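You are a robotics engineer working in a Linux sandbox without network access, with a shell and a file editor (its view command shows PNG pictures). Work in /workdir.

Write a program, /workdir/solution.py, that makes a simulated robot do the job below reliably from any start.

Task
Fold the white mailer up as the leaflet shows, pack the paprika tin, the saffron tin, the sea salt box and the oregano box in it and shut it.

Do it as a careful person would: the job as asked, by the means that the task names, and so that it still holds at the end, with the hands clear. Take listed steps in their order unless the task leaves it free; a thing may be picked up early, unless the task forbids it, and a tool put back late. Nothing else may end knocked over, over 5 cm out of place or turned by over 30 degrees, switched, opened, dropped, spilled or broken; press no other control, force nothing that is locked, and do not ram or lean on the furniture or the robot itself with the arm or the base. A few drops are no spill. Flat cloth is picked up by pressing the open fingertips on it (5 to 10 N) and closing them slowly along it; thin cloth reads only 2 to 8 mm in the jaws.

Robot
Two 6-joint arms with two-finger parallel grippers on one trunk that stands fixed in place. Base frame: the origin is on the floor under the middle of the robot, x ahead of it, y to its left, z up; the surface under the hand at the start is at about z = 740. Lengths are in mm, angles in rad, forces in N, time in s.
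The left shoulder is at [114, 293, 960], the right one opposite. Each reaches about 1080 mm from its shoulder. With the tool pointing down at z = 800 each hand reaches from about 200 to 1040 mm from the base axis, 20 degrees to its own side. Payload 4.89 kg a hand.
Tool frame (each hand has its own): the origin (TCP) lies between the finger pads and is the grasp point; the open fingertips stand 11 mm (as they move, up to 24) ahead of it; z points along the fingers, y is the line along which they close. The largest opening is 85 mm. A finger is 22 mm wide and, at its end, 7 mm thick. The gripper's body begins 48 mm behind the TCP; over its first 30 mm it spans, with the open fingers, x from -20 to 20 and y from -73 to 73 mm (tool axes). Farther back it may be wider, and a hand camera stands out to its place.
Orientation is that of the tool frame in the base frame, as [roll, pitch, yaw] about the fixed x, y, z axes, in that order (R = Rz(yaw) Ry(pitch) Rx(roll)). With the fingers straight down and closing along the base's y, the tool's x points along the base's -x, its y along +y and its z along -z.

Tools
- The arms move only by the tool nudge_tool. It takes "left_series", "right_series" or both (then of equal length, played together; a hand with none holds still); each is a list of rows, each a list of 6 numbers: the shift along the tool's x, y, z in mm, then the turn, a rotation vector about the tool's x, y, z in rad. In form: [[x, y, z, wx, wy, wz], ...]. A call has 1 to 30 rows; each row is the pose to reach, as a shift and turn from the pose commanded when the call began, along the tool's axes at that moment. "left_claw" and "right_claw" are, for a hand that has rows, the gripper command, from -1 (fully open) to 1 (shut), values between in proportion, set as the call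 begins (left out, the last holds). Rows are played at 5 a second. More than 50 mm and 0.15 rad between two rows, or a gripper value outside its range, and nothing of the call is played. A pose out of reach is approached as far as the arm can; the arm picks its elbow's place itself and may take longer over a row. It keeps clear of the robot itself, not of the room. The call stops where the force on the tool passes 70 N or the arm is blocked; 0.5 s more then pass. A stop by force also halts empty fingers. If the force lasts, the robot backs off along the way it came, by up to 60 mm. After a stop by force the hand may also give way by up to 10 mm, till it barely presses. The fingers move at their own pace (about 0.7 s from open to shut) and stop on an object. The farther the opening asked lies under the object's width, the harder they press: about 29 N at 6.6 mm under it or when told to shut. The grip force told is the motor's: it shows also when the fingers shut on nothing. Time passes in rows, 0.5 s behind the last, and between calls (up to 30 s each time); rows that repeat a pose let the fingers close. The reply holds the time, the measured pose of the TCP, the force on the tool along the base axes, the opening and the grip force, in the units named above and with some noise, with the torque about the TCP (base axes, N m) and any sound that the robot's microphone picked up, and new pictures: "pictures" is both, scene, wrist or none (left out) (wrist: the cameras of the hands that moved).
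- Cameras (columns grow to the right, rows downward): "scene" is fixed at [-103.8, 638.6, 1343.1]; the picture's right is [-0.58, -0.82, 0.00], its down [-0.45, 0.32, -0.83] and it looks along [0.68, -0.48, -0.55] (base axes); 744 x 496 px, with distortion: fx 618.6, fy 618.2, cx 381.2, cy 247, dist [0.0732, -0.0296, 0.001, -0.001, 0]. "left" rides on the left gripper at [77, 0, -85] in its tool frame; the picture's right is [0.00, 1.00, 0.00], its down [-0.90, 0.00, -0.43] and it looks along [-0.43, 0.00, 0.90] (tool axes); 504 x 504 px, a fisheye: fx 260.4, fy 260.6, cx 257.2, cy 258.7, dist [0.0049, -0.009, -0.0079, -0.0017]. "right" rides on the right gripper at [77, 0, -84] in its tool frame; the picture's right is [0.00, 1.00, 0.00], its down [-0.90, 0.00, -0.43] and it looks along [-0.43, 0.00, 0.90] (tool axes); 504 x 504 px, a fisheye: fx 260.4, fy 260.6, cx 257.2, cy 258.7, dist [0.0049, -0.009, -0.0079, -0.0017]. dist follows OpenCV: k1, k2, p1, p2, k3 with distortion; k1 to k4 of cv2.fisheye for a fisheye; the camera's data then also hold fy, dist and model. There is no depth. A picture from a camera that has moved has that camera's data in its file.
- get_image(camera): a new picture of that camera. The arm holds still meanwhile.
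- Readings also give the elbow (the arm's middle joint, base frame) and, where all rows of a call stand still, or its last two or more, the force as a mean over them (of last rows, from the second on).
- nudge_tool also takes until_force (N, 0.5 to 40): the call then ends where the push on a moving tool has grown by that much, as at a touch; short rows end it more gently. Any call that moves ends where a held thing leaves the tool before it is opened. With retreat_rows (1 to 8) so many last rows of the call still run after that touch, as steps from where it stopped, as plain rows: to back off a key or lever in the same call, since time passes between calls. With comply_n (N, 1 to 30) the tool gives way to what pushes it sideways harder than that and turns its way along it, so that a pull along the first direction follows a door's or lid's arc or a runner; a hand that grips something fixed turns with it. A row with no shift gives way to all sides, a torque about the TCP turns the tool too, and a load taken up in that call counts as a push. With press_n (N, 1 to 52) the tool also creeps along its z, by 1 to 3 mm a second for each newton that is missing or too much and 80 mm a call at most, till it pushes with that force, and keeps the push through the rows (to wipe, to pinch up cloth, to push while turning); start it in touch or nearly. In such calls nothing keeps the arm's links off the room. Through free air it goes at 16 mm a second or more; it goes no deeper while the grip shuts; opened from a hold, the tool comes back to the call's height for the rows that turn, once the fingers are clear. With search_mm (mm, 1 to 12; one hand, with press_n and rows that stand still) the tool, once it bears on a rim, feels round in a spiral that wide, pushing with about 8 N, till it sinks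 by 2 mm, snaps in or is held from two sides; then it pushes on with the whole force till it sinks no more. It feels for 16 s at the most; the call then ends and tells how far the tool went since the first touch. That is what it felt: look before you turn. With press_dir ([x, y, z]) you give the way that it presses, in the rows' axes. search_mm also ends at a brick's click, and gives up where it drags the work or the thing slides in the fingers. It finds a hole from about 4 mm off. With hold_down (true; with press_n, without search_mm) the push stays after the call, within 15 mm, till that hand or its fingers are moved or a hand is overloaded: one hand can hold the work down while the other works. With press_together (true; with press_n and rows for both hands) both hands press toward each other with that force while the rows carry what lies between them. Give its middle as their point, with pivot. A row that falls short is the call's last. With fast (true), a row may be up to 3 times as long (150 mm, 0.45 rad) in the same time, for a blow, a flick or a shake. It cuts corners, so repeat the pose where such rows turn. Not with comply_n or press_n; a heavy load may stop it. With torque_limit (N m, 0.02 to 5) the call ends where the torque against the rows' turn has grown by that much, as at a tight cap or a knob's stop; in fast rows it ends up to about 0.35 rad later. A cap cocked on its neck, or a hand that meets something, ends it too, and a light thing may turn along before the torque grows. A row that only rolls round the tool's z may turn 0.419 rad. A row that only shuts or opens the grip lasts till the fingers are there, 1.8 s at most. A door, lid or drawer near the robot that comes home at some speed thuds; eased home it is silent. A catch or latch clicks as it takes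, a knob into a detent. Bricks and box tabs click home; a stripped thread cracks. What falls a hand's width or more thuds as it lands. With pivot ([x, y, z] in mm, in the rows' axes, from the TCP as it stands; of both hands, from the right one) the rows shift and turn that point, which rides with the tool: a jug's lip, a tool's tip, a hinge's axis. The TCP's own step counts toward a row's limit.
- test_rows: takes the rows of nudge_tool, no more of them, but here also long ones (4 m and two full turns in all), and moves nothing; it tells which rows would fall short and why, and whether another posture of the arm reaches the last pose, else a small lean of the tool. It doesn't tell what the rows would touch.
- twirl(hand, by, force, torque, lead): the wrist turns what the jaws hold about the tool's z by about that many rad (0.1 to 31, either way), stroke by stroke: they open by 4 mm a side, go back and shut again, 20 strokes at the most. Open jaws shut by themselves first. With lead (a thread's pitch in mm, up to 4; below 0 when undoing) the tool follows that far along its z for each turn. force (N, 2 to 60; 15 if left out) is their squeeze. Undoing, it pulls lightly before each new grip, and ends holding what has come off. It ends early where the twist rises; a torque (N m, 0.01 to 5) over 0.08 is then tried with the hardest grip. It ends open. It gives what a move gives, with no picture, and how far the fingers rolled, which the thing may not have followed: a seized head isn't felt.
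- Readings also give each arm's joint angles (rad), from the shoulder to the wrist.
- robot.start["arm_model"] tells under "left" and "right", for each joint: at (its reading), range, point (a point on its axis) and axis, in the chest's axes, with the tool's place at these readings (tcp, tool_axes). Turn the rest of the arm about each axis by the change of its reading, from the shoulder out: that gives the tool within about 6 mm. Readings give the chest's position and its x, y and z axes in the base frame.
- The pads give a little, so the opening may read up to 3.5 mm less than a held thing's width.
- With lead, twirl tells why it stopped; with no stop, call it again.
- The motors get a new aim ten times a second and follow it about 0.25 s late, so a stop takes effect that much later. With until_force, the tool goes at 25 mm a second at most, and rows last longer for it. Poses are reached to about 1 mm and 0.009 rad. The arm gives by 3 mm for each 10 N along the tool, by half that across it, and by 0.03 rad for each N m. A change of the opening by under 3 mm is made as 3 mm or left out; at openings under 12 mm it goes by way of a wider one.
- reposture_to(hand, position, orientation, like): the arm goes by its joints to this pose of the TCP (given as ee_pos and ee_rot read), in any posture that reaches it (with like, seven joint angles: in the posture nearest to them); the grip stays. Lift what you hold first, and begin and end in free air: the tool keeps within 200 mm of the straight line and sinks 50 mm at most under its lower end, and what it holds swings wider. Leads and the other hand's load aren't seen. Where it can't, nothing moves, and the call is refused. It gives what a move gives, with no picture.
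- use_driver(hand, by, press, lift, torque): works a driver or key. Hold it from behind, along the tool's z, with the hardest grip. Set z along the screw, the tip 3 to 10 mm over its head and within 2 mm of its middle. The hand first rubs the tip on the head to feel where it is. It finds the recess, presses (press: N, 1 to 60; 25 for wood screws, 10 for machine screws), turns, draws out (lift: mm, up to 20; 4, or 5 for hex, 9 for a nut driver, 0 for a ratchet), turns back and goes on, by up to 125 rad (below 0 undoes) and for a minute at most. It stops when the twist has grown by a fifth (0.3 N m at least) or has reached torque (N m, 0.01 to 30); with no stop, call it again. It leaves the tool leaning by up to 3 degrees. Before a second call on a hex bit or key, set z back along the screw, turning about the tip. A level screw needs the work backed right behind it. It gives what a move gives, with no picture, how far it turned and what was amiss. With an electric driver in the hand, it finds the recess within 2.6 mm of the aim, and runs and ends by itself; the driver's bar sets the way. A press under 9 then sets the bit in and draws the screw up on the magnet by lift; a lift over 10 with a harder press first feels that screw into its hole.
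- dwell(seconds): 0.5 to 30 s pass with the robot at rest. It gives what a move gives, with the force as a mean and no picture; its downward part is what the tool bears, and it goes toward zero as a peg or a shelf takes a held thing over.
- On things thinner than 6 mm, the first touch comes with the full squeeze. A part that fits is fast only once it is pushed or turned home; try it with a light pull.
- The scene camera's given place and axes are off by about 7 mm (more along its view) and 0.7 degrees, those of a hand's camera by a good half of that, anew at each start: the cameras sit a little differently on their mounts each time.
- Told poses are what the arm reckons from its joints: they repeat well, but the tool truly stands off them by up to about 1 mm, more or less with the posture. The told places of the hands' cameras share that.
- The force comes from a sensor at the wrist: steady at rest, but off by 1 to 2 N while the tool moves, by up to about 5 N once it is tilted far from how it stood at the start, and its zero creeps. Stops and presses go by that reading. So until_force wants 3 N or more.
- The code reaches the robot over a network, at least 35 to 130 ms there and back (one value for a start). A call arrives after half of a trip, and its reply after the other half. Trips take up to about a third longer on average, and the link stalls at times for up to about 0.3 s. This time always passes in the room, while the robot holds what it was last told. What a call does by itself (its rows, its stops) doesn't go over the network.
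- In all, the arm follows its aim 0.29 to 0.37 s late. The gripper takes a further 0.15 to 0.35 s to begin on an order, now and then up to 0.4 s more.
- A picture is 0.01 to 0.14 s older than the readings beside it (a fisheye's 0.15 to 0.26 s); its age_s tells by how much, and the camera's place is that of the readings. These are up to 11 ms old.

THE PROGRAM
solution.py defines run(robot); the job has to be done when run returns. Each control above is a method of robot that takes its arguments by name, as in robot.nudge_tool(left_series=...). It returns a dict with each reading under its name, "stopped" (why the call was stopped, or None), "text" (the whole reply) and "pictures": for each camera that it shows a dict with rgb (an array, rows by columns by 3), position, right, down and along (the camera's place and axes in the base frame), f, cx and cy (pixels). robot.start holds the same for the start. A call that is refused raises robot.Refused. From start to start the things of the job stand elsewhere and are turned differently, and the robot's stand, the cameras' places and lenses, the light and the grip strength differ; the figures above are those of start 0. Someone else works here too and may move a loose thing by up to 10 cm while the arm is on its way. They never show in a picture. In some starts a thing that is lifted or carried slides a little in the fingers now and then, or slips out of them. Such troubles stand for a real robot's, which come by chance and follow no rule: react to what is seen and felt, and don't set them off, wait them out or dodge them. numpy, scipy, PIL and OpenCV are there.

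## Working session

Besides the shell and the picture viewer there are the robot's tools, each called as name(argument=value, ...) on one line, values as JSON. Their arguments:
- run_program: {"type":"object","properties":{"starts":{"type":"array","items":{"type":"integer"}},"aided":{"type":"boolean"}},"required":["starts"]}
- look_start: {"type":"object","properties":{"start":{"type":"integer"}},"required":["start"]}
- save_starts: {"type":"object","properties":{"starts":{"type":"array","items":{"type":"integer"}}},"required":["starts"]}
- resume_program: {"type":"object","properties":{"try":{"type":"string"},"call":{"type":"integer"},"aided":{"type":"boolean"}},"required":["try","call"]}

Start 0 reads:
time_s: 0.0
left_ee_pos: [478.0, 451.1, 998.4]
left_ee_rot: [3.142, 0.0, -3.14]
left_force: [0.0, 0.0, 0.0]
left_wrist_torque: [0.0, 0.0, 0.0]
left_width: 85.1
left_grip_force: 0.1
left_joint angles: [-0.4, -0.164, 0.0, 2.098, 1.934, 1.571, -0.398]
left_elbow: [-1.0, 387.4, 1379.0]
right_ee_pos: [559.9, -22.4, 1075.9]
right_ee_rot: [3.141, 0.0, -3.142]
right_force: [0.0, 0.0, 0.0]
right_wrist_torque: [0.0, 0.0, 0.0]
right_width: 85.1
right_grip_force: 0.1
right_joint angles: [0.461, 0.323, 0.0, 1.363, 1.688, 1.571, 0.459]
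right_elbow: [178.1, -353.7, 1363.0]
chest position: [0.1, -0.1, 960.0]
chest axes: [[1.0, 0.0, 0.0], [0.0, 1.0, 0.0], [0.0, 0.0, 1.0]]
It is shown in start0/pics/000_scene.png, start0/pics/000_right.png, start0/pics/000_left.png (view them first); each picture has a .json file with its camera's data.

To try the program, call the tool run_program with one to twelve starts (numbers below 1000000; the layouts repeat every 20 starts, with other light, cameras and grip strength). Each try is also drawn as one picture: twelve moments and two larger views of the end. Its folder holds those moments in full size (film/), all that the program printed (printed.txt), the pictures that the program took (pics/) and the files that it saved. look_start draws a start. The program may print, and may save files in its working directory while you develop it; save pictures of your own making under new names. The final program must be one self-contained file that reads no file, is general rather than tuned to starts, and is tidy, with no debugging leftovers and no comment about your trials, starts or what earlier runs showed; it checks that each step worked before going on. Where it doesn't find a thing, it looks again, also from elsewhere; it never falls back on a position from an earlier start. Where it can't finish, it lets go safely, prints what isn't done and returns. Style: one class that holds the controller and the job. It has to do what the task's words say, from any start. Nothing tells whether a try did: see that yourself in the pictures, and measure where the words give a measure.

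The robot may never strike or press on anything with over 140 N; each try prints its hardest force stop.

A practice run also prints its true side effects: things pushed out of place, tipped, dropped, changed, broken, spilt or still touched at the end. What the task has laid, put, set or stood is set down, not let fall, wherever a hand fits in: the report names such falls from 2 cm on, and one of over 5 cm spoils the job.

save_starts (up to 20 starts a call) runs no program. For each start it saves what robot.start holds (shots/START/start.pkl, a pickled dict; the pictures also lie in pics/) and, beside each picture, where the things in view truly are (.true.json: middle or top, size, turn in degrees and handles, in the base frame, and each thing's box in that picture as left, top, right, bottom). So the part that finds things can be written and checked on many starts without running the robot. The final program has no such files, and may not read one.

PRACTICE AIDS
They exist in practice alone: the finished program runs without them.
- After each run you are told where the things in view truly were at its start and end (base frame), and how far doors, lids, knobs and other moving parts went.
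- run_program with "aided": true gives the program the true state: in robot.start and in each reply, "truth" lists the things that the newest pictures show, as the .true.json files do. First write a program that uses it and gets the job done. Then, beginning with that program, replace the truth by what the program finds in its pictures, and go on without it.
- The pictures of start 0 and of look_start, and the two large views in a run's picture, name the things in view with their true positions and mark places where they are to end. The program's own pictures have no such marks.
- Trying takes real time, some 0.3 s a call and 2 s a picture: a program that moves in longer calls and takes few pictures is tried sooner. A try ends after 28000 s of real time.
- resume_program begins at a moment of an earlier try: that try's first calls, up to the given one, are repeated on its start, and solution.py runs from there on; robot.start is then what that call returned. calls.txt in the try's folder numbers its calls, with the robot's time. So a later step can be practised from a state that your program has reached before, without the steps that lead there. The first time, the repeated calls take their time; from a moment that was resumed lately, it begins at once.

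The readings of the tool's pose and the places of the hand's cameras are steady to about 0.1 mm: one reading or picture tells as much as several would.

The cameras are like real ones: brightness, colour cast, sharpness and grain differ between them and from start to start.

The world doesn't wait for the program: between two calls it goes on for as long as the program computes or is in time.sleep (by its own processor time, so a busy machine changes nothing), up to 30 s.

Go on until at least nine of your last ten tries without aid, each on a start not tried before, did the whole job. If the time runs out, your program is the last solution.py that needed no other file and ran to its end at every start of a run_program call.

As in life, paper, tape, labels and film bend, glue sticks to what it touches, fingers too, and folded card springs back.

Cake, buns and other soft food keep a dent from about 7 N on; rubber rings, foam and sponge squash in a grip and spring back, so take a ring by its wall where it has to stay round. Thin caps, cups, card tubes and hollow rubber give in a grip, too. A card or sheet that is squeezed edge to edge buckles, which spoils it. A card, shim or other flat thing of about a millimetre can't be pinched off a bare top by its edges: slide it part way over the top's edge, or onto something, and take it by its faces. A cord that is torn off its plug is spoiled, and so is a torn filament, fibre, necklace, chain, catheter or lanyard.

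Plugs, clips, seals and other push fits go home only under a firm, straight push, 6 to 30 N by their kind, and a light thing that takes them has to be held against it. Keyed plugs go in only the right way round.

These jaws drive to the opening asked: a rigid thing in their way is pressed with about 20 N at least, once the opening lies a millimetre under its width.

```bash
cd /workdir; ls -laR . | head -50; cat start0/pics/*.json; nproc; free -g; python3 -c "import cv2, numpy, scipy; print(cv2.__version__, numpy.__version__, scipy.__version__)"; pip list 2>/dev/null
```

```text
.:
total 16
drwxr-xr-x  4 agent agent 4096 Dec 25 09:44 .
drwxr-xr-x 22 root  root  4096 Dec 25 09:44 ..
drwxr-xr-x  2 agent agent 4096 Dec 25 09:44 pics
drwxr-xr-x  3 agent agent 4096 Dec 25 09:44 start0

./pics:
total 8
drwxr-xr-x 2 agent agent 4096 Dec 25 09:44 .
drwxr-xr-x 4 agent agent 4096 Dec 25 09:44 ..

./start0:
total 12
drwxr-xr-x 3 agent agent 4096 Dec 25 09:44 .
drwxr-xr-x 4 agent agent 4096 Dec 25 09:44 ..
drwxr-xr-x 2 agent agent 4096 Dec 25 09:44 pics

./start0/pics:
total 1132
drwxr-xr-x 2 agent agent   4096 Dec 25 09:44 .
drwxr-xr-x 3 agent agent   4096 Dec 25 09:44 ..
-rw-r--r-- 1 agent agent    272 Jan  1  1970 000_left.json
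-rw-r--r-- 1 agent agent 307051 Jan  1  1970 000_left.png
-rw-r--r-- 1 agent agent    268 Jan  1  1970 000_right.json
-rw-r--r-- 1 agent agent 307779 Jan  1  1970 000_right.png
-rw-r--r-- 1 agent agent    275 Jan  1  1970 000_scene.json
-rw-r--r-- 1 agent agent 518052 Jan  1  1970 000_scene.png
{"position": [401.2, 450.4, 1082.5], "right": [-0.0011, 1.0, -0.0005], "down": [0.9019, 0.0012, 0.4319], "along": [0.4319, -0.0001, -0.9019], "f": 260.4, "cx": 257.2, "cy": 258.7, "fy": 260.6, "dist": [0.0049, -0.009, -0.0079, -0.0017], "model": "fisheye", "age_s": 0.182}{"position": [483.3, -21.6, 1161.2], "right": [-0.001, 1.0, 0.0001], "down": [0.9016, 0.0008, 0.4325], "along": [0.4325, 0.0006, -0.9016], "f": 260.4, "cx": 257.2, "cy": 258.7, "fy": 260.6, "dist": [0.0049, -0.009, -0.0079, -0.0017], "model": "fisheye", "age_s": 0.19}{"position": [-103.8, 638.6, 1343.1], "right": [-0.5753, -0.8179, 0.0], "down": [-0.4525, 0.3182, -0.8331], "along": [0.6814, -0.4793, -0.5532], "f": 618.6, "cx": 381.2, "cy": 247.0, "fy": 618.2, "dist": [0.0732, -0.0296, 0.001, -0.001, 0], "model": "radial", "age_s": 0.048}2
               total        used        free      shared  buff/cache   available
Mem:               3           0           3           0           0           3
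Swap:              0           0           0
4.12.0 2.3.5 1.16.1
```

View /workdir/start0/pics/000_scene.png

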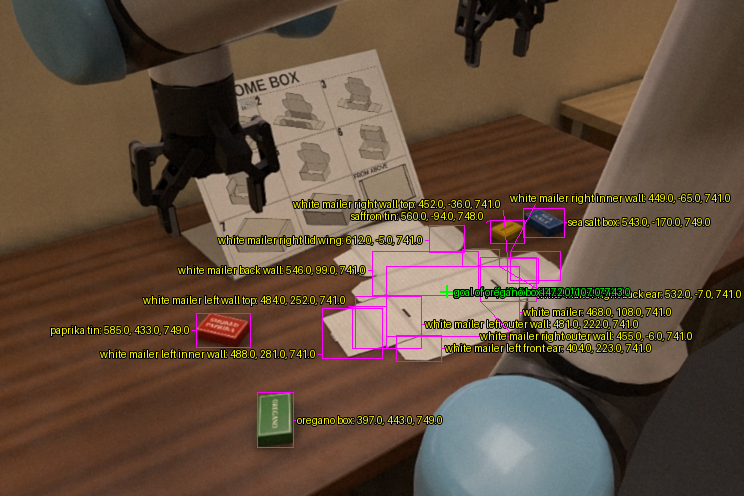

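View /workdir/start0/pics/000_right.png

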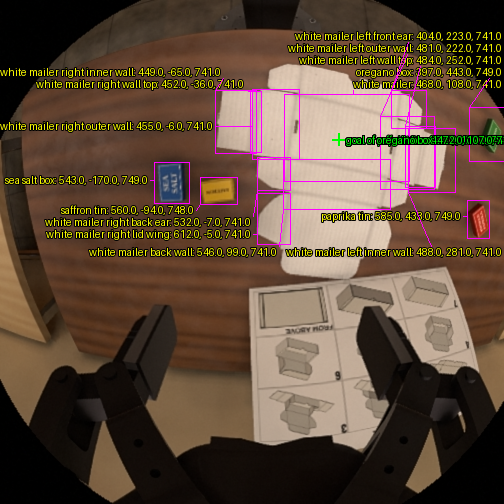

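View /workdir/start0/pics/000_left.png

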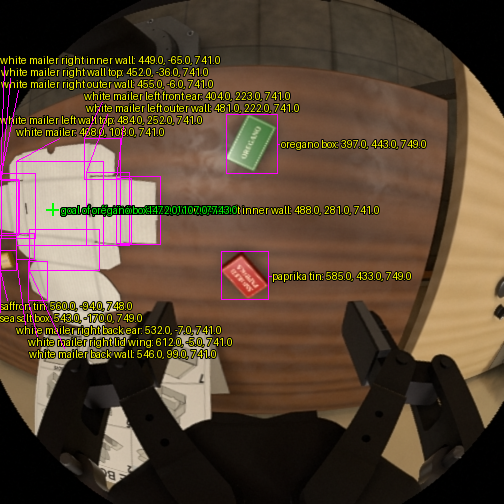

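save_starts(starts=[0,1,2,3,4,5,6,7,8,9,10,11,12,13,14,15,16,17,18,19])

```text
shots/0: start.pkl, pics/000_scene.true.json, pics/000_right.true.json, pics/000_left.true.json
shots/1: start.pkl, pics/000_scene.true.json, pics/000_right.true.json, pics/000_left.true.json
shots/2: start.pkl, pics/000_scene.true.json, pics/000_right.true.json, pics/000_left.true.json
shots/3: start.pkl, pics/000_scene.true.json, pics/000_right.true.json, pics/000_left.true.json
shots/4: start.pkl, pics/000_scene.true.json, pics/000_right.true.json, pics/000_left.true.json
shots/5: start.pkl, pics/000_scene.true.json, pics/000_right.true.json, pics/000_left.true.json
shots/6: start.pkl, pics/000_scene.true.json, pics/000_right.true.json, pics/000_left.true.json
shots/7: start.pkl, pics/000_scene.true.json, pics/000_right.true.json, pics/000_left.true.json
shots/8: start.pkl, pics/000_scene.true.json, pics/000_right.true.json, pics/000_left.true.json
shots/9: start.pkl, pics/000_scene.true.json, pics/000_right.true.json, pics/000_left.true.json
shots/10: start.pkl, pics/000_scene.true.json, pics/000_right.true.json, pics/000_left.true.json
shots/11: start.pkl, pics/000_scene.true.json, pics/000_right.true.json, pics/000_left.true.json
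shots/12: start.pkl, pics/000_scene.true.json, pics/000_right.true.json, pics/000_left.true.json
shots/13: start.pkl, pics/000_scene.true.json, pics/000_right.true.json, pics/000_left.true.json
shots/14: start.pkl, pics/000_scene.true.json, pics/000_right.true.json, pics/000_left.true.json
shots/15: start.pkl, pics/000_scene.true.json, pics/000_right.true.json, pics/000_left.true.json
shots/16: start.pkl, pics/000_scene.true.json, pics/000_right.true.json, pics/000_left.true.json
shots/17: start.pkl, pics/000_scene.true.json, pics/000_right.true.json, pics/000_left.true.json
shots/18: start.pkl, pics/000_scene.true.json, pics/000_right.true.json, pics/000_left.true.json
shots/19: start.pkl, pics/000_scene.true.json, pics/000_right.true.json, pics/000_left.true.json
```

```bash
cd /workdir; ls -R shots/0; cat shots/0/pics/000_right.true.json; echo; python3 -c "
import pickle
d=pickle.load(open('shots/0/start.pkl','rb'))
for k,v in d.items():
    if k=='pictures':
        for c,p in v.items(): print(c,{a:(b if a!='rgb' else b.shape) for a,b in p.items()})
    else: print(k,':',v)
"
```

```text
shots/0:
pics
start.pkl

shots/0/pics:
000_left.json
000_left.png
000_left.true.json
000_right.json
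000_right.png
000_right.true.json
000_scene.json
000_scene.png
000_scene.true.json
{"time_s": 0.0, "things": [{"name": "white mailer", "centre": [468.0, 108.0, 741.0], "size": [176.0, 103.0, 3.0], "yaw": -96.0, "tilt": 0, "foot_top_z": [740.0, 743.0], "box": [284, 94, 409, 181]}, {"name": "paprika tin", "centre": [585.0, 433.0, 749.0], "size": [64.0, 40.0, 19.0], "yaw": -142.0, "tilt": 0, "foot_top_z": [740.0, 759.0], "box": [467, 200, 489, 238]}, {"name": "white mailer inside", "top": [472.0, 107.0, 743.0], "size": [132.0, 76.0], "yaw": -96.0}, {"name": "saffron tin", "centre": [560.0, -94.0, 748.0], "size": [52.0, 36.0, 17.0], "yaw": -84.0, "tilt": 0, "foot_top_z": [740.0, 757.0], "box": [200, 177, 237, 204]}, {"name": "sea salt box", "centre": [543.0, -170.0, 749.0], "size": [62.0, 40.0, 19.0], "yaw": 179.0, "tilt": 0, "foot_top_z": [740.0, 759.0], "box": [154, 162, 189, 203]}, {"name": "oregano box", "centre": [397.0, 443.0, 749.0], "size": [64.0, 40.0, 18.0], "yaw": 154.0, "tilt": 0, "foot_top_z": [740.0, 758.0], "box": [469, 107, 510, 161]}, {"name": "white mailer left inner wall", "centre": [488.0, 281.0, 741.0], "handles": [[490.0, 299.0, 741.0]], "moves": "turns", "axis": [0.99, -0.11, 0.0], "pivot": [485.0, 255.0, 741.0], "now": -0.0, "shut_open": [90.0, 0.0], "box": [408, 128, 455, 192]}, {"name": "white mailer left wall top", "centre": [484.0, 252.0, 741.0], "moves": "turns", "axis": [0.99, -0.11, 0.0], "pivot": [484.0, 248.0, 741.0], "now": -0.0, "shut_open": [90.0, 0.0], "box": [405, 126, 435, 187]}, {"name": "white mailer right back ear", "centre": [532.0, -7.0, 741.0], "handles": [[526.0, -24.0, 741.0]], "moves": "turns", "axis": [-0.99, 0.11, 0.0], "pivot": [537.0, 15.0, 741.0], "now": 0.0, "shut_open": [90.0, 0.0], "box": [257, 157, 290, 190]}, {"name":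 "white mailer right lid wing", "centre": [612.0, -5.0, 741.0], "handles": [[620.0, -23.0, 741.0]], "moves": "turns", "axis": [-0.99, 0.11, 0.0], "pivot": [611.0, 14.0, 741.0], "now": 0.0, "shut_open": [90.0, 0.0], "box": [257, 193, 290, 244]}, {"name": "white mailer left outer wall", "centre": [481.0, 222.0, 741.0], "moves": "turns", "axis": [0.99, -0.11, 0.0], "pivot": [478.0, 196.0, 741.0], "now": -0.0, "shut_open": [90.0, 0.0], "box": [380, 116, 434, 189]}, {"name": "white mailer left front ear", "centre": [404.0, 223.0, 741.0], "handles": [[410.0, 240.0, 741.0]], "moves": "turns", "axis": [0.99, -0.11, 0.0], "pivot": [399.0, 201.0, 741.0], "now": -0.0, "shut_open": [90.0, 0.0], "box": [391, 90, 426, 128]}, {"name": "white mailer right outer wall", "centre": [455.0, -6.0, 741.0], "moves": "turns", "axis": [-0.99, 0.11, 0.0], "pivot": [458.0, 20.0, 741.0], "now": -0.0, "shut_open": [90.0, 0.0], "box": [252, 89, 299, 159]}, {"name": "white mailer right wall top", "centre": [452.0, -36.0, 741.0], "moves": "turns", "axis": [-0.99, 0.11, 0.0], "pivot": [452.0, -32.0, 741.0], "now": -0.0, "shut_open": [90.0, 0.0], "box": [250, 91, 261, 152]}, {"name": "white mailer right inner wall", "centre": [449.0, -65.0, 741.0], "handles": [[447.0, -83.0, 741.0]], "moves": "turns", "axis": [-0.99, 0.11, 0.0], "pivot": [451.0, -39.0, 741.0], "now": -0.0, "shut_open": [90.0, 0.0], "box": [215, 90, 256, 153]}, {"name": "white mailer back wall", "centre": [546.0, 99.0, 741.0], "moves": "turns", "axis": [-0.11, -0.99, 0.0], "pivot": [519.0, 102.0, 741.0], "now": -0.0, "shut_open": [90.0, 0.0], "box": [283, 159, 390, 209]}]}
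stopped : None
text : time_s: 0.0
left_ee_pos: [478.0, 451.1, 998.4]
left_ee_rot: [3.142, 0.0, -3.14]
left_force: [0.0, 0.0, 0.0]
left_wrist_torque: [0.0, 0.0, 0.0]
left_width: 85.1
left_grip_force: 0.1
left_joint angles: [-0.4, -0.164, 0.0, 2.098, 1.934, 1.571, -0.398]
left_elbow: [-1.0, 387.4, 1379.0]
right_ee_pos: [559.9, -22.4, 1075.9]
right_ee_rot: [3.141, 0.0, -3.142]
right_force: [0.0, 0.0, 0.0]
right_wrist_torque: [0.0, 0.0, 0.0]
right_width: 85.1
right_grip_force: 0.1
right_joint angles: [0.461, 0.323, 0.0, 1.363, 1.688, 1.571, 0.459]
right_elbow: [178.1, -353.7, 1363.0]
chest position: [0.1, -0.1, 960.0]
chest axes: [[1.0, 0.0, 0.0], [0.0, 1.0, 0.0], [0.0, 0.0, 1.0]]
time_s : 0.0
left_ee_pos : [478.0, 451.1, 998.4]
left_ee_rot : [3.142, 0.0, -3.14]
left_force : [0.0, 0.0, 0.0]
left_wrist_torque : [0.0, 0.0, 0.0]
left_width : 85.1
left_grip_force : 0.1
left_joint angles : [-0.4, -0.164, 0.0, 2.098, 1.934, 1.571, -0.398]
left_elbow : [-1.0, 387.4, 1379.0]
right_ee_pos : [559.9, -22.4, 1075.9]
right_ee_rot : [3.141, 0.0, -3.142]
right_force : [0.0, 0.0, 0.0]
right_wrist_torque : [0.0, 0.0, 0.0]
right_width : 85.1
right_grip_force : 0.1
right_joint angles : [0.461, 0.323, 0.0, 1.363, 1.688, 1.571, 0.459]
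right_elbow : [178.1, -353.7, 1363.0]
chest position : [0.1, -0.1, 960.0]
chest axes : [[1.0, 0.0, 0.0], [0.0, 1.0, 0.0], [0.0, 0.0, 1.0]]
scene {'position': array([-103.8,  638.6, 1343.1]), 'right': array([-0.5753, -0.8179,  0.    ]), 'down': array([-0.4525,  0.3182, -0.8331]), 'along': array([ 0.6814, -0.4793, -0.5532]), 'f': 618.6, 'cx': 381.2, 'cy': 247.0, 'fy': 618.2, 'dist': array([ 0.0732, -0.0296,  0.001 , -0.001 ,  0.    ]), 'model': 'radial', 'age_s': 0.048, 'rgb': (496, 744, 3)}
right {'position': array([ 483.3,  -21.6, 1161.2]), 'right': array([-1.e-03,  1.e+00,  1.e-04]), 'down': array([9.016e-01, 8.000e-04, 4.325e-01]), 'along': array([ 4.325e-01,  6.000e-04, -9.016e-01]), 'f': 260.4, 'cx': 257.2, 'cy': 258.7, 'fy': 260.6, 'dist': array([ 0.0049, -0.009 , -0.0079, -0.0017]), 'model': 'fisheye', 'age_s': 0.19, 'rgb': (504, 504, 3)}
left {'position': array([ 401.2,  450.4, 1082.5]), 'right': array([-1.1e-03,  1.0e+00, -5.0e-04]), 'down': array([0.9019, 0.0012, 0.4319]), 'along': array([ 4.319e-01, -1.000e-04, -9.019e-01]), 'f': 260.4, 'cx': 257.2, 'cy': 258.7, 'fy': 260.6, 'dist': array([ 0.0049, -0.009 , -0.0079, -0.0017]), 'model': 'fisheye', 'age_s': 0.182, 'rgb': (504, 504, 3)}
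arm_model : {'left': {'at': [-0.39968, -0.16424, 0.0, 2.09736, 1.93348, 1.57045, -0.39846], 'range': [[-2.96706, 2.96706], [-1.65806, 1.95477], [0.0, 0.0], [0.03491, 2.86234], [-1.15192, 4.76475], [-2.96706, 2.96706], [-3.05433, 3.05433]], 'point': [[60.0, 420.0, 0.0], [113.7, 292.9, 0.0], [113.7, 292.9, 0.0], [-1.3, 386.5, 419.3], [336.4, 529.1, 280.3], [385.8, 412.2, 280.3], [477.9, 451.0, 180.4]], 'axis': [[0.0, 0.0, -1.0], [-0.3891, 0.9212, 0.0], [0.0, 0.0, 0.0], [-0.3891, 0.9212, 0.0], [0.3891, -0.9212, 0.0], [0.9212, 0.3891, 0.0003], [-0.0004, 0.0001, 1.0]], 'slides': [False, False, False, False, False, False, False], 'tcp': [478.0, 451.0, 38.3], 'tool_axes': [[-1.0, -0.0013, -0.0004], [-0.0013, 1.0, -0.0001], [0.0004, -0.0001, -1.0]]}, 'right': {'at': [0.46042, 0.32323, 0.0, 1.36293, 1.68704, 1.57062, 0.45972], 'range': [[-2.96706, 2.96706], [-1.65806, 1.95477], [0.0, 0.0], [0.03491, 2.86234], [-1.15192, 4.76475], [-2.96706, 2.96706], [-3.05433, 3.05433]], 'point': [[60.0, -420.0, 0.0], [-1.3, -296.4, 0.0], [-1.3, -296.4, 0.0], [177.8, -353.8, 403.0], [526.7, -180.8, 357.9], [470.3, -67.0, 357.9], [559.9, -22.5, 258.0]], 'axis': [[0.0, 0.0, 1.0], [-0.4443, 0.8959, 0.0], [0.0, 0.0, 0.0], [-0.4443, 0.8959, 0.0], [0.4443, -0.8959, 0.0], [-0.8959, -0.4443, -0.0009], [0.0008, 0.0005, -1.0]], 'slides': [False, False, False, False, False, False, False], 'tcp': [560.1, -22.4, 115.9], 'tool_axes': [[-1.0, -0.0007, -0.0008], [-0.0007, 1.0, 0.0005], [0.0008, 0.0005, -1.0]]}}
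```

```bash
cd /workdir; mkdir -p v; python3 -c "
import cv2, numpy as np
for g in range(3):
  ims=[cv2.imread(f'shots/{i}/pics/000_scene.png') for i in range(g*6,g*6+6)]
  cv2.imwrite(f'v/scenes{g}.png',np.vstack([np.hstack(ims[0:2]),np.hstack(ims[2:4]),np.hstack(ims[4:6])]))
"
```

```text
(no output)
```

View /workdir/v/scenes0.png

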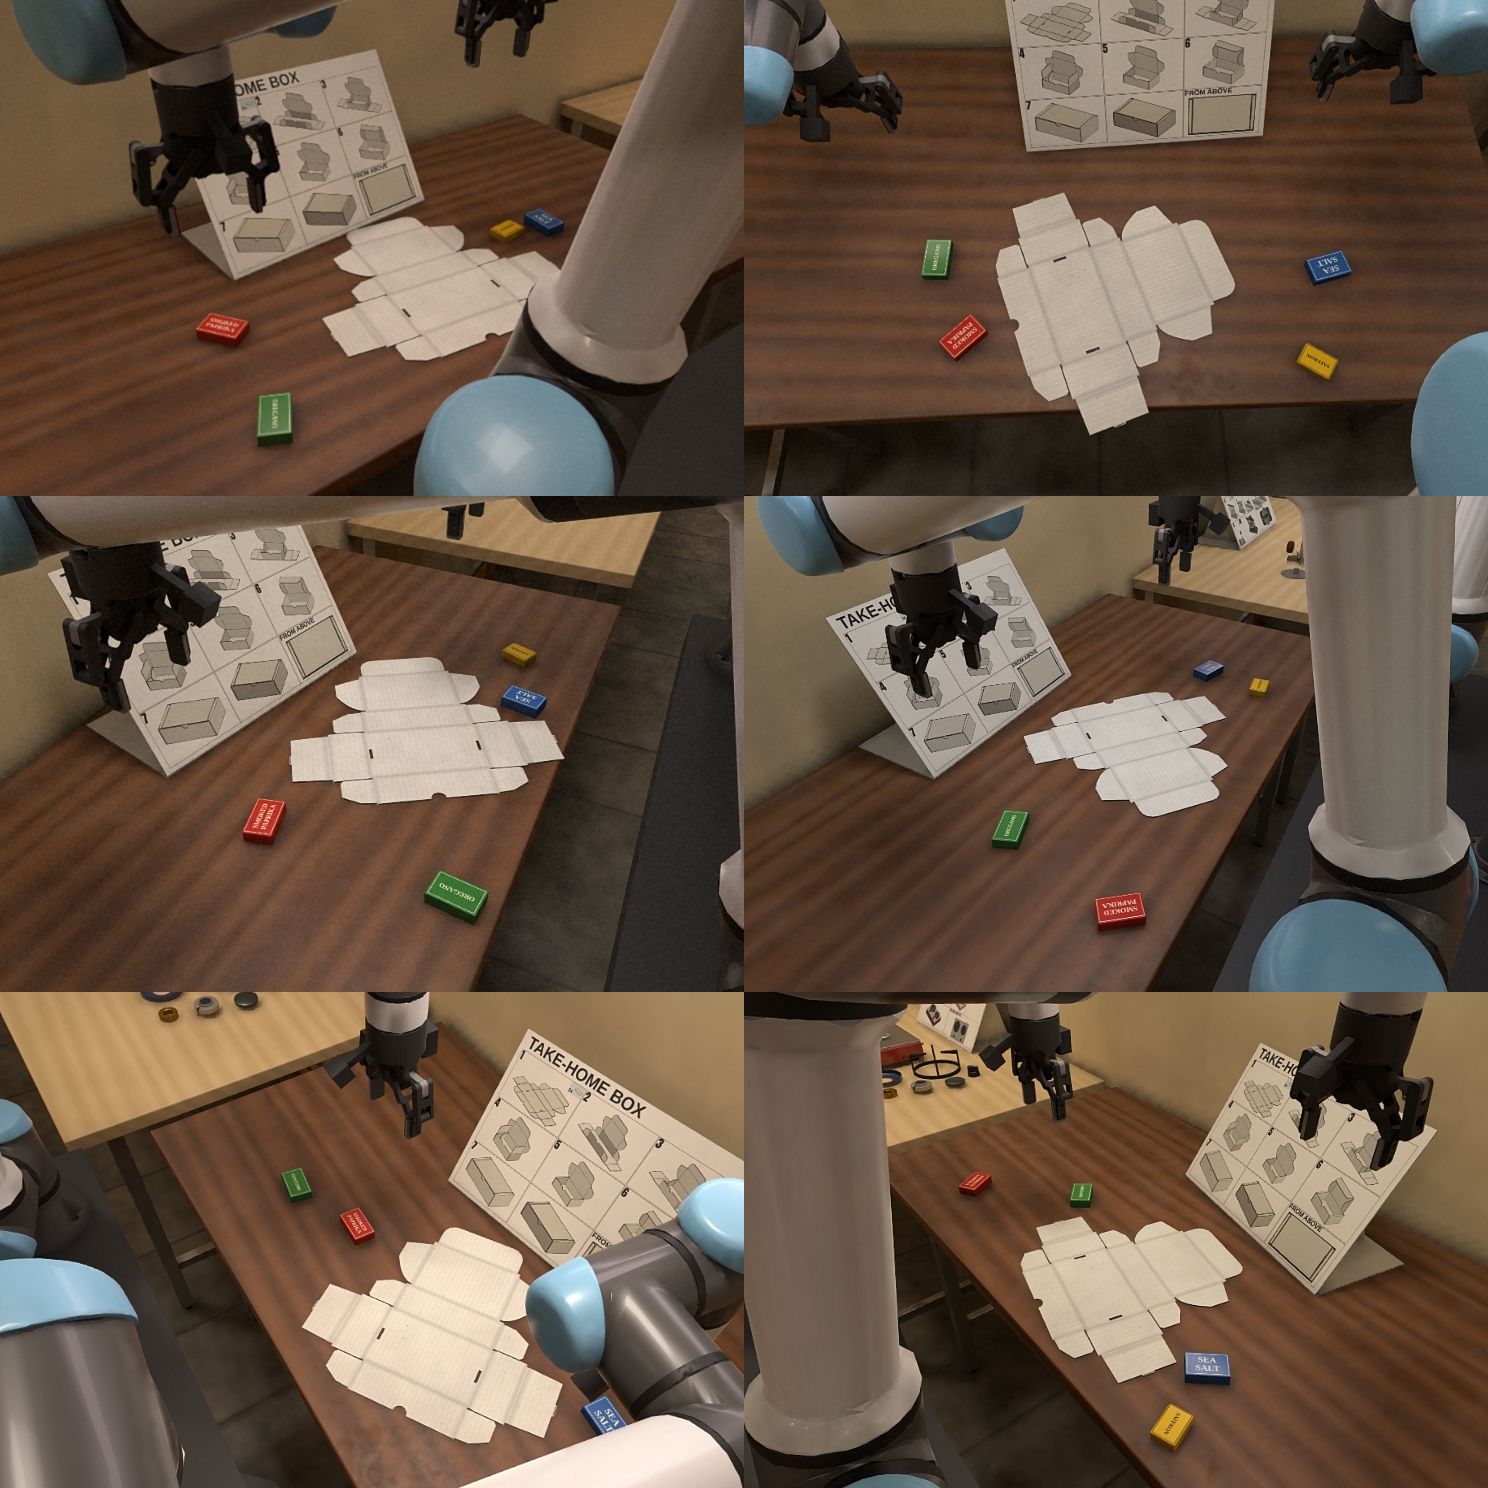

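```bash
cd /workdir; python3 -c "
import json,pickle
for i in range(20):
  T={}
  for c in ['scene','left','right']:
    for t in json.load(open(f'shots/{i}/pics/000_{c}.true.json'))['things']: T[t['name']]=t
  d=pickle.load(open(f'shots/{i}/start.pkl','rb'))
  print(i,'L',d['left_ee_pos'],'R',d['right_ee_pos'],d['chest position'],len(T))
  for n,t in T.items():
    if 'size' in t and 'inside' not in n: print('    ',n,t.get('centre',t.get('top')),t['size'],t['yaw'])
  if i==0: A={}
  for n in T: A[n]=A.get(n,0)+1
print(A)
"
```

```text
0 L [478.0, 451.1, 998.4] R [559.9, -22.4, 1075.9] [0.1, -0.1, 960.0] 16
     white mailer [468.0, 108.0, 741.0] [176.0, 103.0, 3.0] -96.0
     paprika tin [585.0, 433.0, 749.0] [64.0, 40.0, 19.0] -142.0
     saffron tin [560.0, -94.0, 748.0] [52.0, 36.0, 17.0] -84.0
     sea salt box [543.0, -170.0, 749.0] [62.0, 40.0, 19.0] 179.0
     oregano box [397.0, 443.0, 749.0] [64.0, 40.0, 18.0] 154.0
1 L [687.7, 293.1, 979.6] R [656.5, -369.0, 1062.4] [0.0, 0.1, 959.9] 16
     white mailer [505.0, 11.0, 741.0] [176.0, 103.0, 3.0] -162.0
     paprika tin [454.0, 182.0, 749.0] [64.0, 40.0, 19.0] 133.0
     saffron tin [396.0, -352.0, 748.0] [52.0, 36.0, 17.0] 56.0
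     sea salt box [549.0, -394.0, 749.0] [62.0, 40.0, 19.0] 104.0
     oregano box [587.0, 233.0, 749.0] [64.0, 40.0, 18.0] -4.0
     mailer leaflet [898.0, -110.0, 873.0] [420.0, 193.0, 265.0] -87.0
2 L [665.1, 243.7, 1006.6] R [503.6, -247.4, 1023.1] [0.2, -0.1, 960.0] 16
     white mailer [476.0, -63.0, 741.0] [176.0, 103.0, 3.0] -147.0
     paprika tin [609.0, 169.0, 749.0] [64.0, 40.0, 19.0] -75.0
     saffron tin [421.0, -370.0, 748.0] [52.0, 36.0, 17.0] -19.0
     sea salt box [375.0, -235.0, 749.0] [62.0, 40.0, 19.0] -10.0
     oregano box [341.0, 177.0, 749.0] [64.0, 40.0, 18.0] -5.0
3 L [629.4, 214.3, 985.2] R [527.4, -289.1, 995.1] [-0.1, 0.0, 960.1] 16
     white mailer [526.0, -101.0, 741.0] [176.0, 103.0, 3.0] 52.0
     paprika tin [316.0, 283.0, 749.0] [64.0, 40.0, 19.0] 40.0
     saffron tin [347.0, -370.0, 748.0] [52.0, 36.0, 17.0] -82.0
     sea salt box [472.0, -383.0, 749.0] [62.0, 40.0, 19.0] 75.0
     oregano box [538.0, 238.0, 749.0] [64.0, 40.0, 18.0] -67.0
4 L [548.5, 115.8, 1048.0] R [553.8, -340.5, 1003.9] [-0.1, -0.0, 960.1] 16
     white mailer [483.0, -97.0, 741.0] [176.0, 103.0, 3.0] -58.0
     paprika tin [514.0, 173.0, 749.0] [64.0, 40.0, 19.0] -94.0
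     saffron tin [390.0, -323.0, 748.0] [52.0, 36.0, 17.0] -54.0
     sea salt box [639.0, -319.0, 749.0] [62.0, 40.0, 19.0] -96.0
     oregano box [467.0, 314.0, 749.0] [64.0, 40.0, 18.0] 80.0
5 L [538.0, 156.7, 975.6] R [639.0, -334.0, 1071.1] [0.0, 0.2, 959.9] 16
     white mailer [484.0, -52.0, 741.0] [176.0, 103.0, 3.0] -105.0
     paprika tin [471.0, 355.0, 749.0] [64.0, 40.0, 19.0] -150.0
     saffron tin [396.0, -334.0, 748.0] [52.0, 36.0, 17.0] -162.0
     sea salt box [498.0, -296.0, 749.0] [62.0, 40.0, 19.0] -43.0
     oregano box [620.0, 182.0, 749.0] [64.0, 40.0, 18.0] -131.0
6 L [626.2, 483.8, 980.0] R [537.7, -157.5, 1077.2] [-0.0, -0.1, 960.0] 16
     white mailer [510.0, 165.0, 741.0] [176.0, 103.0, 3.0] -93.0
     paprika tin [683.0, 343.0, 749.0] [64.0, 40.0, 19.0] 15.0
     saffron tin [511.0, -145.0, 748.0] [52.0, 36.0, 17.0] 78.0
     sea salt box [588.0, -286.0, 749.0] [62.0, 40.0, 19.0] 52.0
     oregano box [519.0, 418.0, 749.0] [64.0, 40.0, 18.0] -26.0
     mailer leaflet [886.0, 219.0, 873.0] [420.0, 193.0, 265.0] -88.0
7 L [581.4, 310.4, 1059.6] R [651.3, -208.6, 1039.6] [0.0, -0.0, 960.1] 16
     white mailer [652.0, 24.0, 741.0] [176.0, 103.0, 3.0] -99.0
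     paprika tin [540.0, 337.0, 749.0] [64.0, 40.0, 19.0] 152.0
     saffron tin [654.0, -232.0, 748.0] [52.0, 36.0, 17.0] -51.0
     sea salt box [507.0, -342.0, 749.0] [62.0, 40.0, 19.0] -172.0
     oregano box [683.0, 389.0, 749.0] [64.0, 40.0, 18.0] 119.0
8 L [530.6, 180.9, 1038.4] R [506.8, -316.9, 973.7] [0.0, -0.0, 960.0] 16
     white mailer [484.0, -50.0, 741.0] [176.0, 103.0, 3.0] -131.0
     paprika tin [327.0, 63.0, 749.0] [64.0, 40.0, 19.0] 48.0
     saffron tin [309.0, -327.0, 748.0] [52.0, 36.0, 17.0] -10.0
     sea salt box [321.0, -240.0, 749.0] [62.0, 40.0, 19.0] 108.0
     oregano box [398.0, 167.0, 749.0] [64.0, 40.0, 18.0] 46.0
9 L [543.4, 365.9, 1025.8] R [538.8, -154.0, 1002.0] [-0.3, 0.0, 960.1] 16
     white mailer [537.0, 98.0, 741.0] [176.0, 103.0, 3.0] -94.0
     paprika tin [496.0, 457.0, 749.0] [64.0, 40.0, 19.0] 2.0
     saffron tin [468.0, -190.0, 748.0] [52.0, 36.0, 17.0] 79.0
     sea salt box [644.0, -163.0, 749.0] [62.0, 40.0, 19.0] 106.0
     oregano box [632.0, 428.0, 749.0] [64.0, 40.0, 18.0] 28.0
10 L [641.6, 319.4, 1033.9] R [670.7, -222.0, 997.1] [-0.2, 0.1, 960.1] 16
     white mailer [475.0, 51.0, 741.0] [176.0, 103.0, 3.0] -115.0
     paprika tin [383.0, 439.0, 749.0] [64.0, 40.0, 19.0] 139.0
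     saffron tin [430.0, -283.0, 748.0] [52.0, 36.0, 17.0] 115.0
     sea salt box [556.0, -190.0, 749.0] [62.0, 40.0, 19.0] -133.0
     oregano box [462.0, 326.0, 749.0] [64.0, 40.0, 18.0] -143.0
     mailer leaflet [846.0, 32.0, 873.0] [420.0, 193.0, 265.0] -90.0
11 L [613.0, 148.4, 1032.4] R [620.4, -409.1, 1052.4] [-0.0, -0.0, 959.9] 16
     white mailer [418.0, -33.0, 741.0] [176.0, 103.0, 3.0] -87.0
     paprika tin [329.0, 220.0, 749.0] [64.0, 40.0, 19.0] -48.0
     saffron tin [467.0, -361.0, 748.0] [52.0, 36.0, 17.0] -160.0
     sea salt box [577.0, -259.0, 749.0] [62.0, 40.0, 19.0] -51.0
     oregano box [440.0, 227.0, 749.0] [64.0, 40.0, 18.0] 53.0
12 L [585.2, 236.5, 1075.3] R [599.5, -180.3, 982.8] [0.2, 0.2, 960.0] 16
     white mailer [411.0, -1.0, 741.0] [176.0, 103.0, 3.0] -65.0
     paprika tin [500.0, 258.0, 749.0] [64.0, 40.0, 19.0] -156.0
     saffron tin [495.0, -295.0, 748.0] [52.0, 36.0, 17.0] 66.0
     sea salt box [402.0, -248.0, 749.0] [62.0, 40.0, 19.0] 7.0
     oregano box [629.0, 322.0, 749.0] [64.0, 40.0, 18.0] 22.0
     mailer leaflet [854.0, -117.0, 873.0] [420.0, 193.0, 265.0] -89.0
13 L [543.1, 289.5, 1042.9] R [673.5, -229.0, 1055.8] [-0.2, -0.0, 960.2] 16
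     white mailer [554.0, 11.0, 741.0] [176.0, 103.0, 3.0] -80.0
     paprika tin [562.0, 277.0, 749.0] [64.0, 40.0, 19.0] 56.0
     saffron tin [785.0, -158.0, 748.0] [52.0, 36.0, 17.0] -69.0
     sea salt box [536.0, -345.0, 749.0] [62.0, 40.0, 19.0] -167.0
     oregano box [537.0, 426.0, 749.0] [64.0, 40.0, 18.0] -129.0
14 L [504.4, 244.3, 1041.0] R [695.7, -278.5, 1045.0] [0.0, 0.0, 960.1] 16
     white mailer [474.0, 42.0, 741.0] [176.0, 103.0, 3.0] -56.0
     paprika tin [372.0, 309.0, 749.0] [64.0, 40.0, 19.0] -86.0
     saffron tin [506.0, -258.0, 748.0] [52.0, 36.0, 17.0] -120.0
     sea salt box [386.0, -207.0, 749.0] [62.0, 40.0, 19.0] -52.0
     oregano box [513.0, 307.0, 749.0] [64.0, 40.0, 18.0] 9.0
     mailer leaflet [842.0, -77.0, 873.0] [420.0, 193.0, 265.0] -93.0
15 L [544.7, 132.5, 1056.0] R [618.8, -450.8, 1068.8] [0.0, 0.0, 960.0] 16
     white mailer [459.0, -85.0, 741.0] [176.0, 103.0, 3.0] -86.0
     paprika tin [491.0, 190.0, 749.0] [64.0, 40.0, 19.0] 59.0
     saffron tin [552.0, -343.0, 748.0] [52.0, 36.0, 17.0] 71.0
     sea salt box [590.0, -267.0, 749.0] [62.0, 40.0, 19.0] 177.0
     oregano box [670.0, 147.0, 749.0] [64.0, 40.0, 18.0] -2.0
16 L [582.0, 339.5, 979.2] R [554.6, -80.0, 996.9] [0.1, 0.0, 959.9] 16
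     white mailer [439.0, 82.0, 741.0] [176.0, 103.0, 3.0] -110.0
     paprika tin [380.0, 422.0, 749.0] [64.0, 40.0, 19.0] -139.0
     saffron tin [345.0, -214.0, 748.0] [52.0, 36.0, 17.0] 127.0
     sea salt box [625.0, -151.0, 749.0] [62.0, 40.0, 19.0] -88.0
     oregano box [509.0, 385.0, 749.0] [64.0, 40.0, 18.0] -172.0
17 L [531.9, 176.5, 1043.3] R [553.2, -252.8, 999.5] [-0.1, -0.2, 959.9] 16
     white mailer [417.0, -10.0, 741.0] [176.0, 103.0, 3.0] -97.0
     paprika tin [515.0, 223.0, 749.0] [64.0, 40.0, 19.0] -89.0
     saffron tin [512.0, -234.0, 748.0] [52.0, 36.0, 17.0] -95.0
     sea salt box [352.0, -267.0, 749.0] [62.0, 40.0, 19.0] -55.0
     oregano box [386.0, 269.0, 749.0] [64.0, 40.0, 18.0] -78.0
18 L [641.4, 353.3, 1078.0] R [592.5, -237.1, 997.6] [-0.2, 0.0, 960.1] 16
     white mailer [403.0, 29.0, 741.0] [176.0, 103.0, 3.0] -107.0
     paprika tin [345.0, 223.0, 749.0] [64.0, 40.0, 19.0] -153.0
     saffron tin [552.0, -268.0, 748.0] [52.0, 36.0, 17.0] -14.0
     sea salt box [601.0, -196.0, 749.0] [62.0, 40.0, 19.0] 160.0
     oregano box [415.0, 362.0, 749.0] [64.0, 40.0, 18.0] 83.0
     mailer leaflet [803.0, -104.0, 873.0] [420.0, 193.0, 265.0] -101.0
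19 L [649.9, 414.6, 973.8] R [610.7, -223.2, 1046.1] [-0.0, -0.2, 960.1] 16
     white mailer [527.0, -2.0, 741.0] [176.0, 103.0, 3.0] -29.0
     paprika tin [578.0, 342.0, 749.0] [64.0, 40.0, 19.0] -75.0
     saffron tin [398.0, -227.0, 748.0] [52.0, 36.0, 17.0] -153.0
     sea salt box [523.0, -185.0, 749.0] [62.0, 40.0, 19.0] 130.0
     oregano box [477.0, 386.0, 749.0] [64.0, 40.0, 18.0] -31.0
{'white mailer': 20, 'paprika tin': 20, 'white mailer inside': 20, 'saffron tin': 20, 'sea salt box': 20, 'oregano box': 20, 'white mailer left inner wall': 16, 'white mailer left wall top': 15, 'white mailer right back ear': 14, 'white mailer right lid wing': 15, 'white mailer left outer wall': 14, 'white mailer left front ear': 12, 'white mailer right outer wall': 13, 'white mailer right wall top': 13, 'white mailer right inner wall': 14, 'white mailer back wall': 11, 'white mailer tuck flap': 11, 'white mailer front wall': 4, 'white mailer left back ear': 12, 'white mailer lid': 13, 'white mailer left lid wing': 12, 'mailer leaflet': 6, 'white mailer right front ear': 5}
```

```bash
cd /workdir; python3 -c "
import json,pickle,numpy as np
from collections import defaultdict
A=defaultdict(lambda: defaultdict(list))
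for i in range(20):
  T={}
  for c in ['scene','left','right']:
    for t in json.load(open(f'shots/{i}/pics/000_{c}.true.json'))['things']: T[t['name']]=t
  m=T['white mailer']; a=np.radians(m['yaw']); R=np.array([[np.cos(a),np.sin(a),0],[-np.sin(a),np.cos(a),0],[0,0,1]]); c=np.array(m['centre']);c[2]=740
  for n,t in T.items():
    if n.startswith('white mailer '):
      for k in ['centre','pivot','top']:
        if k in t: A[n][k].append(R@(np.array(t[k])-c))
      if 'handles' in t: A[n]['h'].append(R@(np.array(t['handles'][0])-c))
      if 'axis' in t: A[n]['axis'].append(R@np.array(t['axis'])); A[n]['so'].append(t['shut_open']); A[n]['now'].append([t['now']])
for n in sorted(A):
  print(n, {k:np.round(np.mean(v,0),1).tolist() for k,v in A[n].items()})
"; python3 -c "
import pickle
for i in range(20):
  d=pickle.load(open(f'shots/{i}/start.pkl','rb'))
  p=d['pictures']['scene']; print(i,p['position'],p['along'],p['f'],p['rgb'].shape, d['pictures']['left']['f'],d['pictures']['left']['rgb'].shape,d['pictures']['left']['model'], d['left_ee_rot'], d['left_joint angles'],d['right_joint angles'])
"
```

```text
white mailer back wall {'centre': [0.4, 78.4, 1.0], 'pivot': [0.2, 51.6, 1.0], 'axis': [1.0, -0.0, 0.0], 'so': [90.0, 0.0], 'now': [0.0]}
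white mailer front wall {'centre': [-0.0, -77.4, 1.0], 'pivot': [0.2, -51.3, 1.0], 'axis': [-1.0, -0.0, 0.0], 'so': [90.0, 0.0], 'now': [0.0]}
white mailer inside {'top': [0.1, 4.1, 3.0]}
white mailer left back ear {'centre': [-107.3, 76.6, 1.0], 'pivot': [-84.9, 78.8, 1.0], 'h': [-124.5, 72.8, 1.0], 'axis': [0.0, 1.0, 0.0], 'so': [90.0, 0.0], 'now': [0.0]}
white mailer left front ear {'centre': [-107.1, -76.8, 1.0], 'pivot': [-84.8, -78.8, 1.0], 'h': [-124.3, -72.8, 1.0], 'axis': [-0.0, 1.0, 0.0], 'so': [90.0, 0.0], 'now': [0.0]}
white mailer left inner wall {'centre': [-173.9, 0.1, 1.0], 'pivot': [-148.0, 0.1, 1.0], 'h': [-192.2, 0.2, 1.0], 'axis': [0.0, 1.0, 0.0], 'so': [90.0, 0.0], 'now': [0.0]}
white mailer left lid wing {'centre': [-96.1, 155.4, 1.0], 'pivot': [-76.9, 152.9, 1.0], 'h': [-112.9, 166.2, 1.0], 'axis': [0.0, 1.0, 0.0], 'so': [90.0, 0.0], 'now': [0.0]}
white mailer left outer wall {'centre': [-115.1, -0.1, 1.0], 'pivot': [-88.3, 0.1, 1.0], 'axis': [-0.0, 1.0, 0.0], 'so': [90.0, 0.0], 'now': [0.0]}
white mailer left wall top {'centre': [-144.8, 0.1, 1.0], 'pivot': [-141.2, -0.0, 1.0], 'axis': [-0.0, 1.0, 0.0], 'so': [90.0, 0.0], 'now': [0.0]}
white mailer lid {'centre': [0.4, 154.6, 1.0], 'pivot': [0.4, 104.6, 1.0], 'axis': [1.0, -0.0, 0.0], 'so': [90.0, 0.0], 'now': [0.0]}
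white mailer right back ear {'centre': [107.4, 76.5, 1.0], 'pivot': [85.1, 78.6, 1.0], 'h': [124.6, 72.8, 1.0], 'axis': [-0.0, -1.0, 0.0], 'so': [90.0, 0.0], 'now': [0.0]}
white mailer right front ear {'centre': [107.5, -76.1, 1.0], 'pivot': [84.9, -78.7, 1.0], 'h': [124.5, -72.5, 1.0], 'axis': [0.0, -1.0, 0.0], 'so': [90.0, 0.0], 'now': [0.0]}
white mailer right inner wall {'centre': [173.8, 0.0, 1.0], 'pivot': [148.0, -0.2, 1.0], 'h': [192.2, 0.1, 1.0], 'axis': [-0.0, -1.0, 0.0], 'so': [90.0, 0.0], 'now': [0.0]}
white mailer right lid wing {'centre': [96.2, 155.3, 1.0], 'pivot': [77.3, 152.8, 1.0], 'h': [113.2, 165.8, 1.0], 'axis': [-0.0, -1.0, 0.0], 'so': [90.0, 0.0], 'now': [0.0]}
white mailer right outer wall {'centre': [115.0, -0.1, 1.0], 'pivot': [88.4, 0.1, 1.0], 'axis': [-0.0, -1.0, 0.0], 'so': [90.0, 0.0], 'now': [0.0]}
white mailer right wall top {'centre': [144.9, 0.3, 1.0], 'pivot': [141.2, 0.1, 1.0], 'axis': [-0.0, -1.0, 0.0], 'so': [90.0, 0.0], 'now': [0.0]}
white mailer tuck flap {'centre': [0.4, 227.2, 1.0], 'pivot': [0.3, 204.2, 1.0], 'h': [0.6, 242.4, 1.0], 'axis': [1.0, -0.0, 0.0], 'so': [90.0, 0.0], 'now': [0.0]}
0 [-103.8  638.6 1343.1] [ 0.6814 -0.4793 -0.5532] 618.6 (496, 744, 3) 260.4 (504, 504, 3) fisheye [3.142, 0.0, -3.14] [-0.4, -0.164, 0.0, 2.098, 1.934, 1.571, -0.398] [0.461, 0.323, 0.0, 1.363, 1.688, 1.571, 0.459]
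1 [ 121.9  -53.6 1736.1] [ 0.4373 -0.0121 -0.8992] 668.4 (496, 744, 3) 260.4 (504, 504, 3) fisheye [-3.142, 0.0, -3.14] [-0.012, 0.38, 0.0, 1.538, 1.918, 1.571, -0.01] [-0.14, 0.232, 0.0, 1.517, 1.749, 1.571, -0.14]
2 [ 205.2  655.4 1399.3] [ 0.3245 -0.7044 -0.6313] 668.4 (496, 744, 3) 260.4 (504, 504, 3) fisheye [-3.142, 0.0, 3.141] [0.07, 0.337, 0.0, 1.525, 1.862, 1.571, 0.068] [0.086, -0.038, 0.0, 1.918, 1.878, 1.571, 0.086]
3 [  91.3  671.3 1353.8] [ 0.4112 -0.6946 -0.5903] 535.9 (496, 744, 3) 260.4 (504, 504, 3) fisheye [3.14, 0.003, -3.141] [0.124, 0.295, 0.0, 1.641, 1.937, 1.573, 0.126] [-0.005, 0.009, 0.0, 1.948, 1.955, 1.573, -0.007]
4 [ 175.  -461.4 1667.5] [ 0.3183  0.5063 -0.8014] 668.4 (496, 744, 3) 260.4 (504, 504, 3) fisheye [3.142, 0.0, -3.14] [0.323, 0.183, 0.0, 1.613, 1.796, 1.571, 0.323] [-0.112, 0.035, 0.0, 1.895, 1.932, 1.571, -0.112]
5 [  76.3 -627.8 1380.9] [ 0.5021  0.6108 -0.6122] 561.7 (496, 744, 3) 260.4 (504, 504, 3) fisheye [-3.142, 0.0, 3.141] [0.255, 0.169, 0.0, 1.826, 1.995, 1.571, 0.255] [-0.084, 0.195, 0.0, 1.538, 1.735, 1.571, -0.084]
6 [ 106.1 -565.3 1354.1] [ 0.4496  0.6968 -0.5589] 596.5 (496, 744, 3) 260.4 (504, 504, 3) fisheye [3.141, 0.0, -3.142] [-0.349, 0.22, 0.0, 1.752, 1.972, 1.571, -0.349] [0.255, 0.098, 0.0, 1.635, 1.733, 1.571, 0.255]
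7 [ 452.7  -60.6 1789.8] [ 0.1344  0.1598 -0.978 ] 451.7 (496, 744, 3) 260.4 (504, 504, 3) fisheye [3.14, 0.0, -3.141] [-0.047, 0.077, 0.0, 1.705, 1.784, 1.573, -0.045] [0.129, 0.312, 0.0, 1.47, 1.78, 1.571, 0.127]
8 [ 178.4  587.3 1434.2] [ 0.3048 -0.6223 -0.721 ] 668.4 (496, 744, 3) 260.4 (504, 504, 3) fisheye [3.141, -0.002, -3.14] [0.215, 0.079, 0.0, 1.759, 1.834, 1.571, 0.216] [-0.07, -0.037, 0.0, 2.053, 2.016, 1.571, -0.07]
9 [  88.7 -199.2 1585.5] [ 0.4321  0.3519 -0.8304] 512.5 (496, 744, 3) 260.4 (504, 504, 3) fisheye [-3.139, -0.002, 3.14] [-0.168, -0.016, 0.0, 1.888, 1.873, 1.569, -0.169] [0.26, 0.15, 0.0, 1.775, 1.925, 1.571, 0.26]
10 [ 155.9  797.1 1385.8] [ 0.3336 -0.7129 -0.6168] 496.3 (496, 744, 3) 260.4 (504, 504, 3) fisheye [3.142, 0.0, -3.142] [-0.058, 0.225, 0.0, 1.599, 1.826, 1.571, -0.058] [0.103, 0.37, 0.0, 1.504, 1.874, 1.571, 0.105]
11 [ 167.6 -720.8 1401.8] [ 0.3637  0.7008 -0.6137] 595.5 (496, 744, 3) 260.4 (504, 504, 3) fisheye [-3.141, 0.002, 3.141] [0.237, 0.288, 0.0, 1.524, 1.813, 1.571, 0.237] [-0.222, 0.145, 0.0, 1.648, 1.794, 1.573, -0.223]
12 [ 220.8  684.3 1421.5] [ 0.2738 -0.7201 -0.6376] 646.5 (496, 744, 3) 260.4 (504, 504, 3) fisheye [3.141, 0.0, 3.141] [0.094, 0.126, 0.0, 1.609, 1.737, 1.571, 0.093] [0.188, 0.264, 0.0, 1.688, 1.951, 1.571, 0.188]
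13 [ 293.7 -685.1 1349.1] [ 0.277   0.7593 -0.5888] 490.5 (496, 744, 3) 260.4 (504, 504, 3) fisheye [-3.142, 0.0, -3.141] [-0.007, 0.007, 0.0, 1.822, 1.829, 1.571, -0.007] [0.093, 0.34, 0.0, 1.391, 1.731, 1.571, 0.091]
14 [ 171.3 -603.9 1360.9] [ 0.4176  0.6713 -0.6123] 634.3 (496, 744, 3) 260.4 (504, 504, 3) fisheye [3.141, 0.0, -3.142] [0.093, -0.047, 0.0, 1.88, 1.833, 1.571, 0.093] [0.012, 0.365, 0.0, 1.386, 1.751, 1.571, 0.01]
15 [ 142.7 -682.1 1399. ] [ 0.4557  0.6589 -0.5985] 632.4 (496, 744, 3) 260.4 (504, 504, 3) fisheye [3.142, 0.0, -3.14] [0.297, 0.152, 0.0, 1.63, 1.782, 1.571, 0.297] [-0.297, 0.134, 0.0, 1.616, 1.752, 1.571, -0.298]
16 [ 136.6  -39.  1790.2] [ 0.3232  0.1608 -0.9326] 624.1 (496, 744, 3) 260.4 (504, 504, 3) fisheye [-3.141, 0.0, -3.141] [-0.103, 0.126, 0.0, 1.866, 1.993, 1.571, -0.103] [0.377, 0.274, 0.0, 1.635, 1.909, 1.571, 0.375]
17 [ 149.5  663.3 1346.2] [ 0.3694 -0.7218 -0.5853] 567.5 (496, 744, 3) 260.4 (504, 504, 3) fisheye [-3.141, 0.0, -3.141] [0.222, 0.08, 0.0, 1.744, 1.824, 1.571, 0.222] [0.066, 0.089, 0.0, 1.852, 1.941, 1.571, 0.066]
18 [ 243.  1115.4 1544. ] [ 0.1608 -0.8116 -0.5616] 668.4 (496, 744, 3) 260.4 (504, 504, 3) fisheye [3.14, 0.0, 3.141] [-0.115, 0.195, 0.0, 1.522, 1.716, 1.573, -0.117] [0.091, 0.188, 0.0, 1.742, 1.932, 1.571, 0.091]
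19 [ 227.3 -645.7 1352.5] [ 0.259   0.7793 -0.5706] 563.2 (496, 744, 3) 260.4 (504, 504, 3) fisheye [3.141, 0.0, 3.142] [-0.22, 0.271, 0.0, 1.703, 1.974, 1.571, -0.22] [0.112, 0.206, 0.0, 1.592, 1.798, 1.571, 0.113]
```

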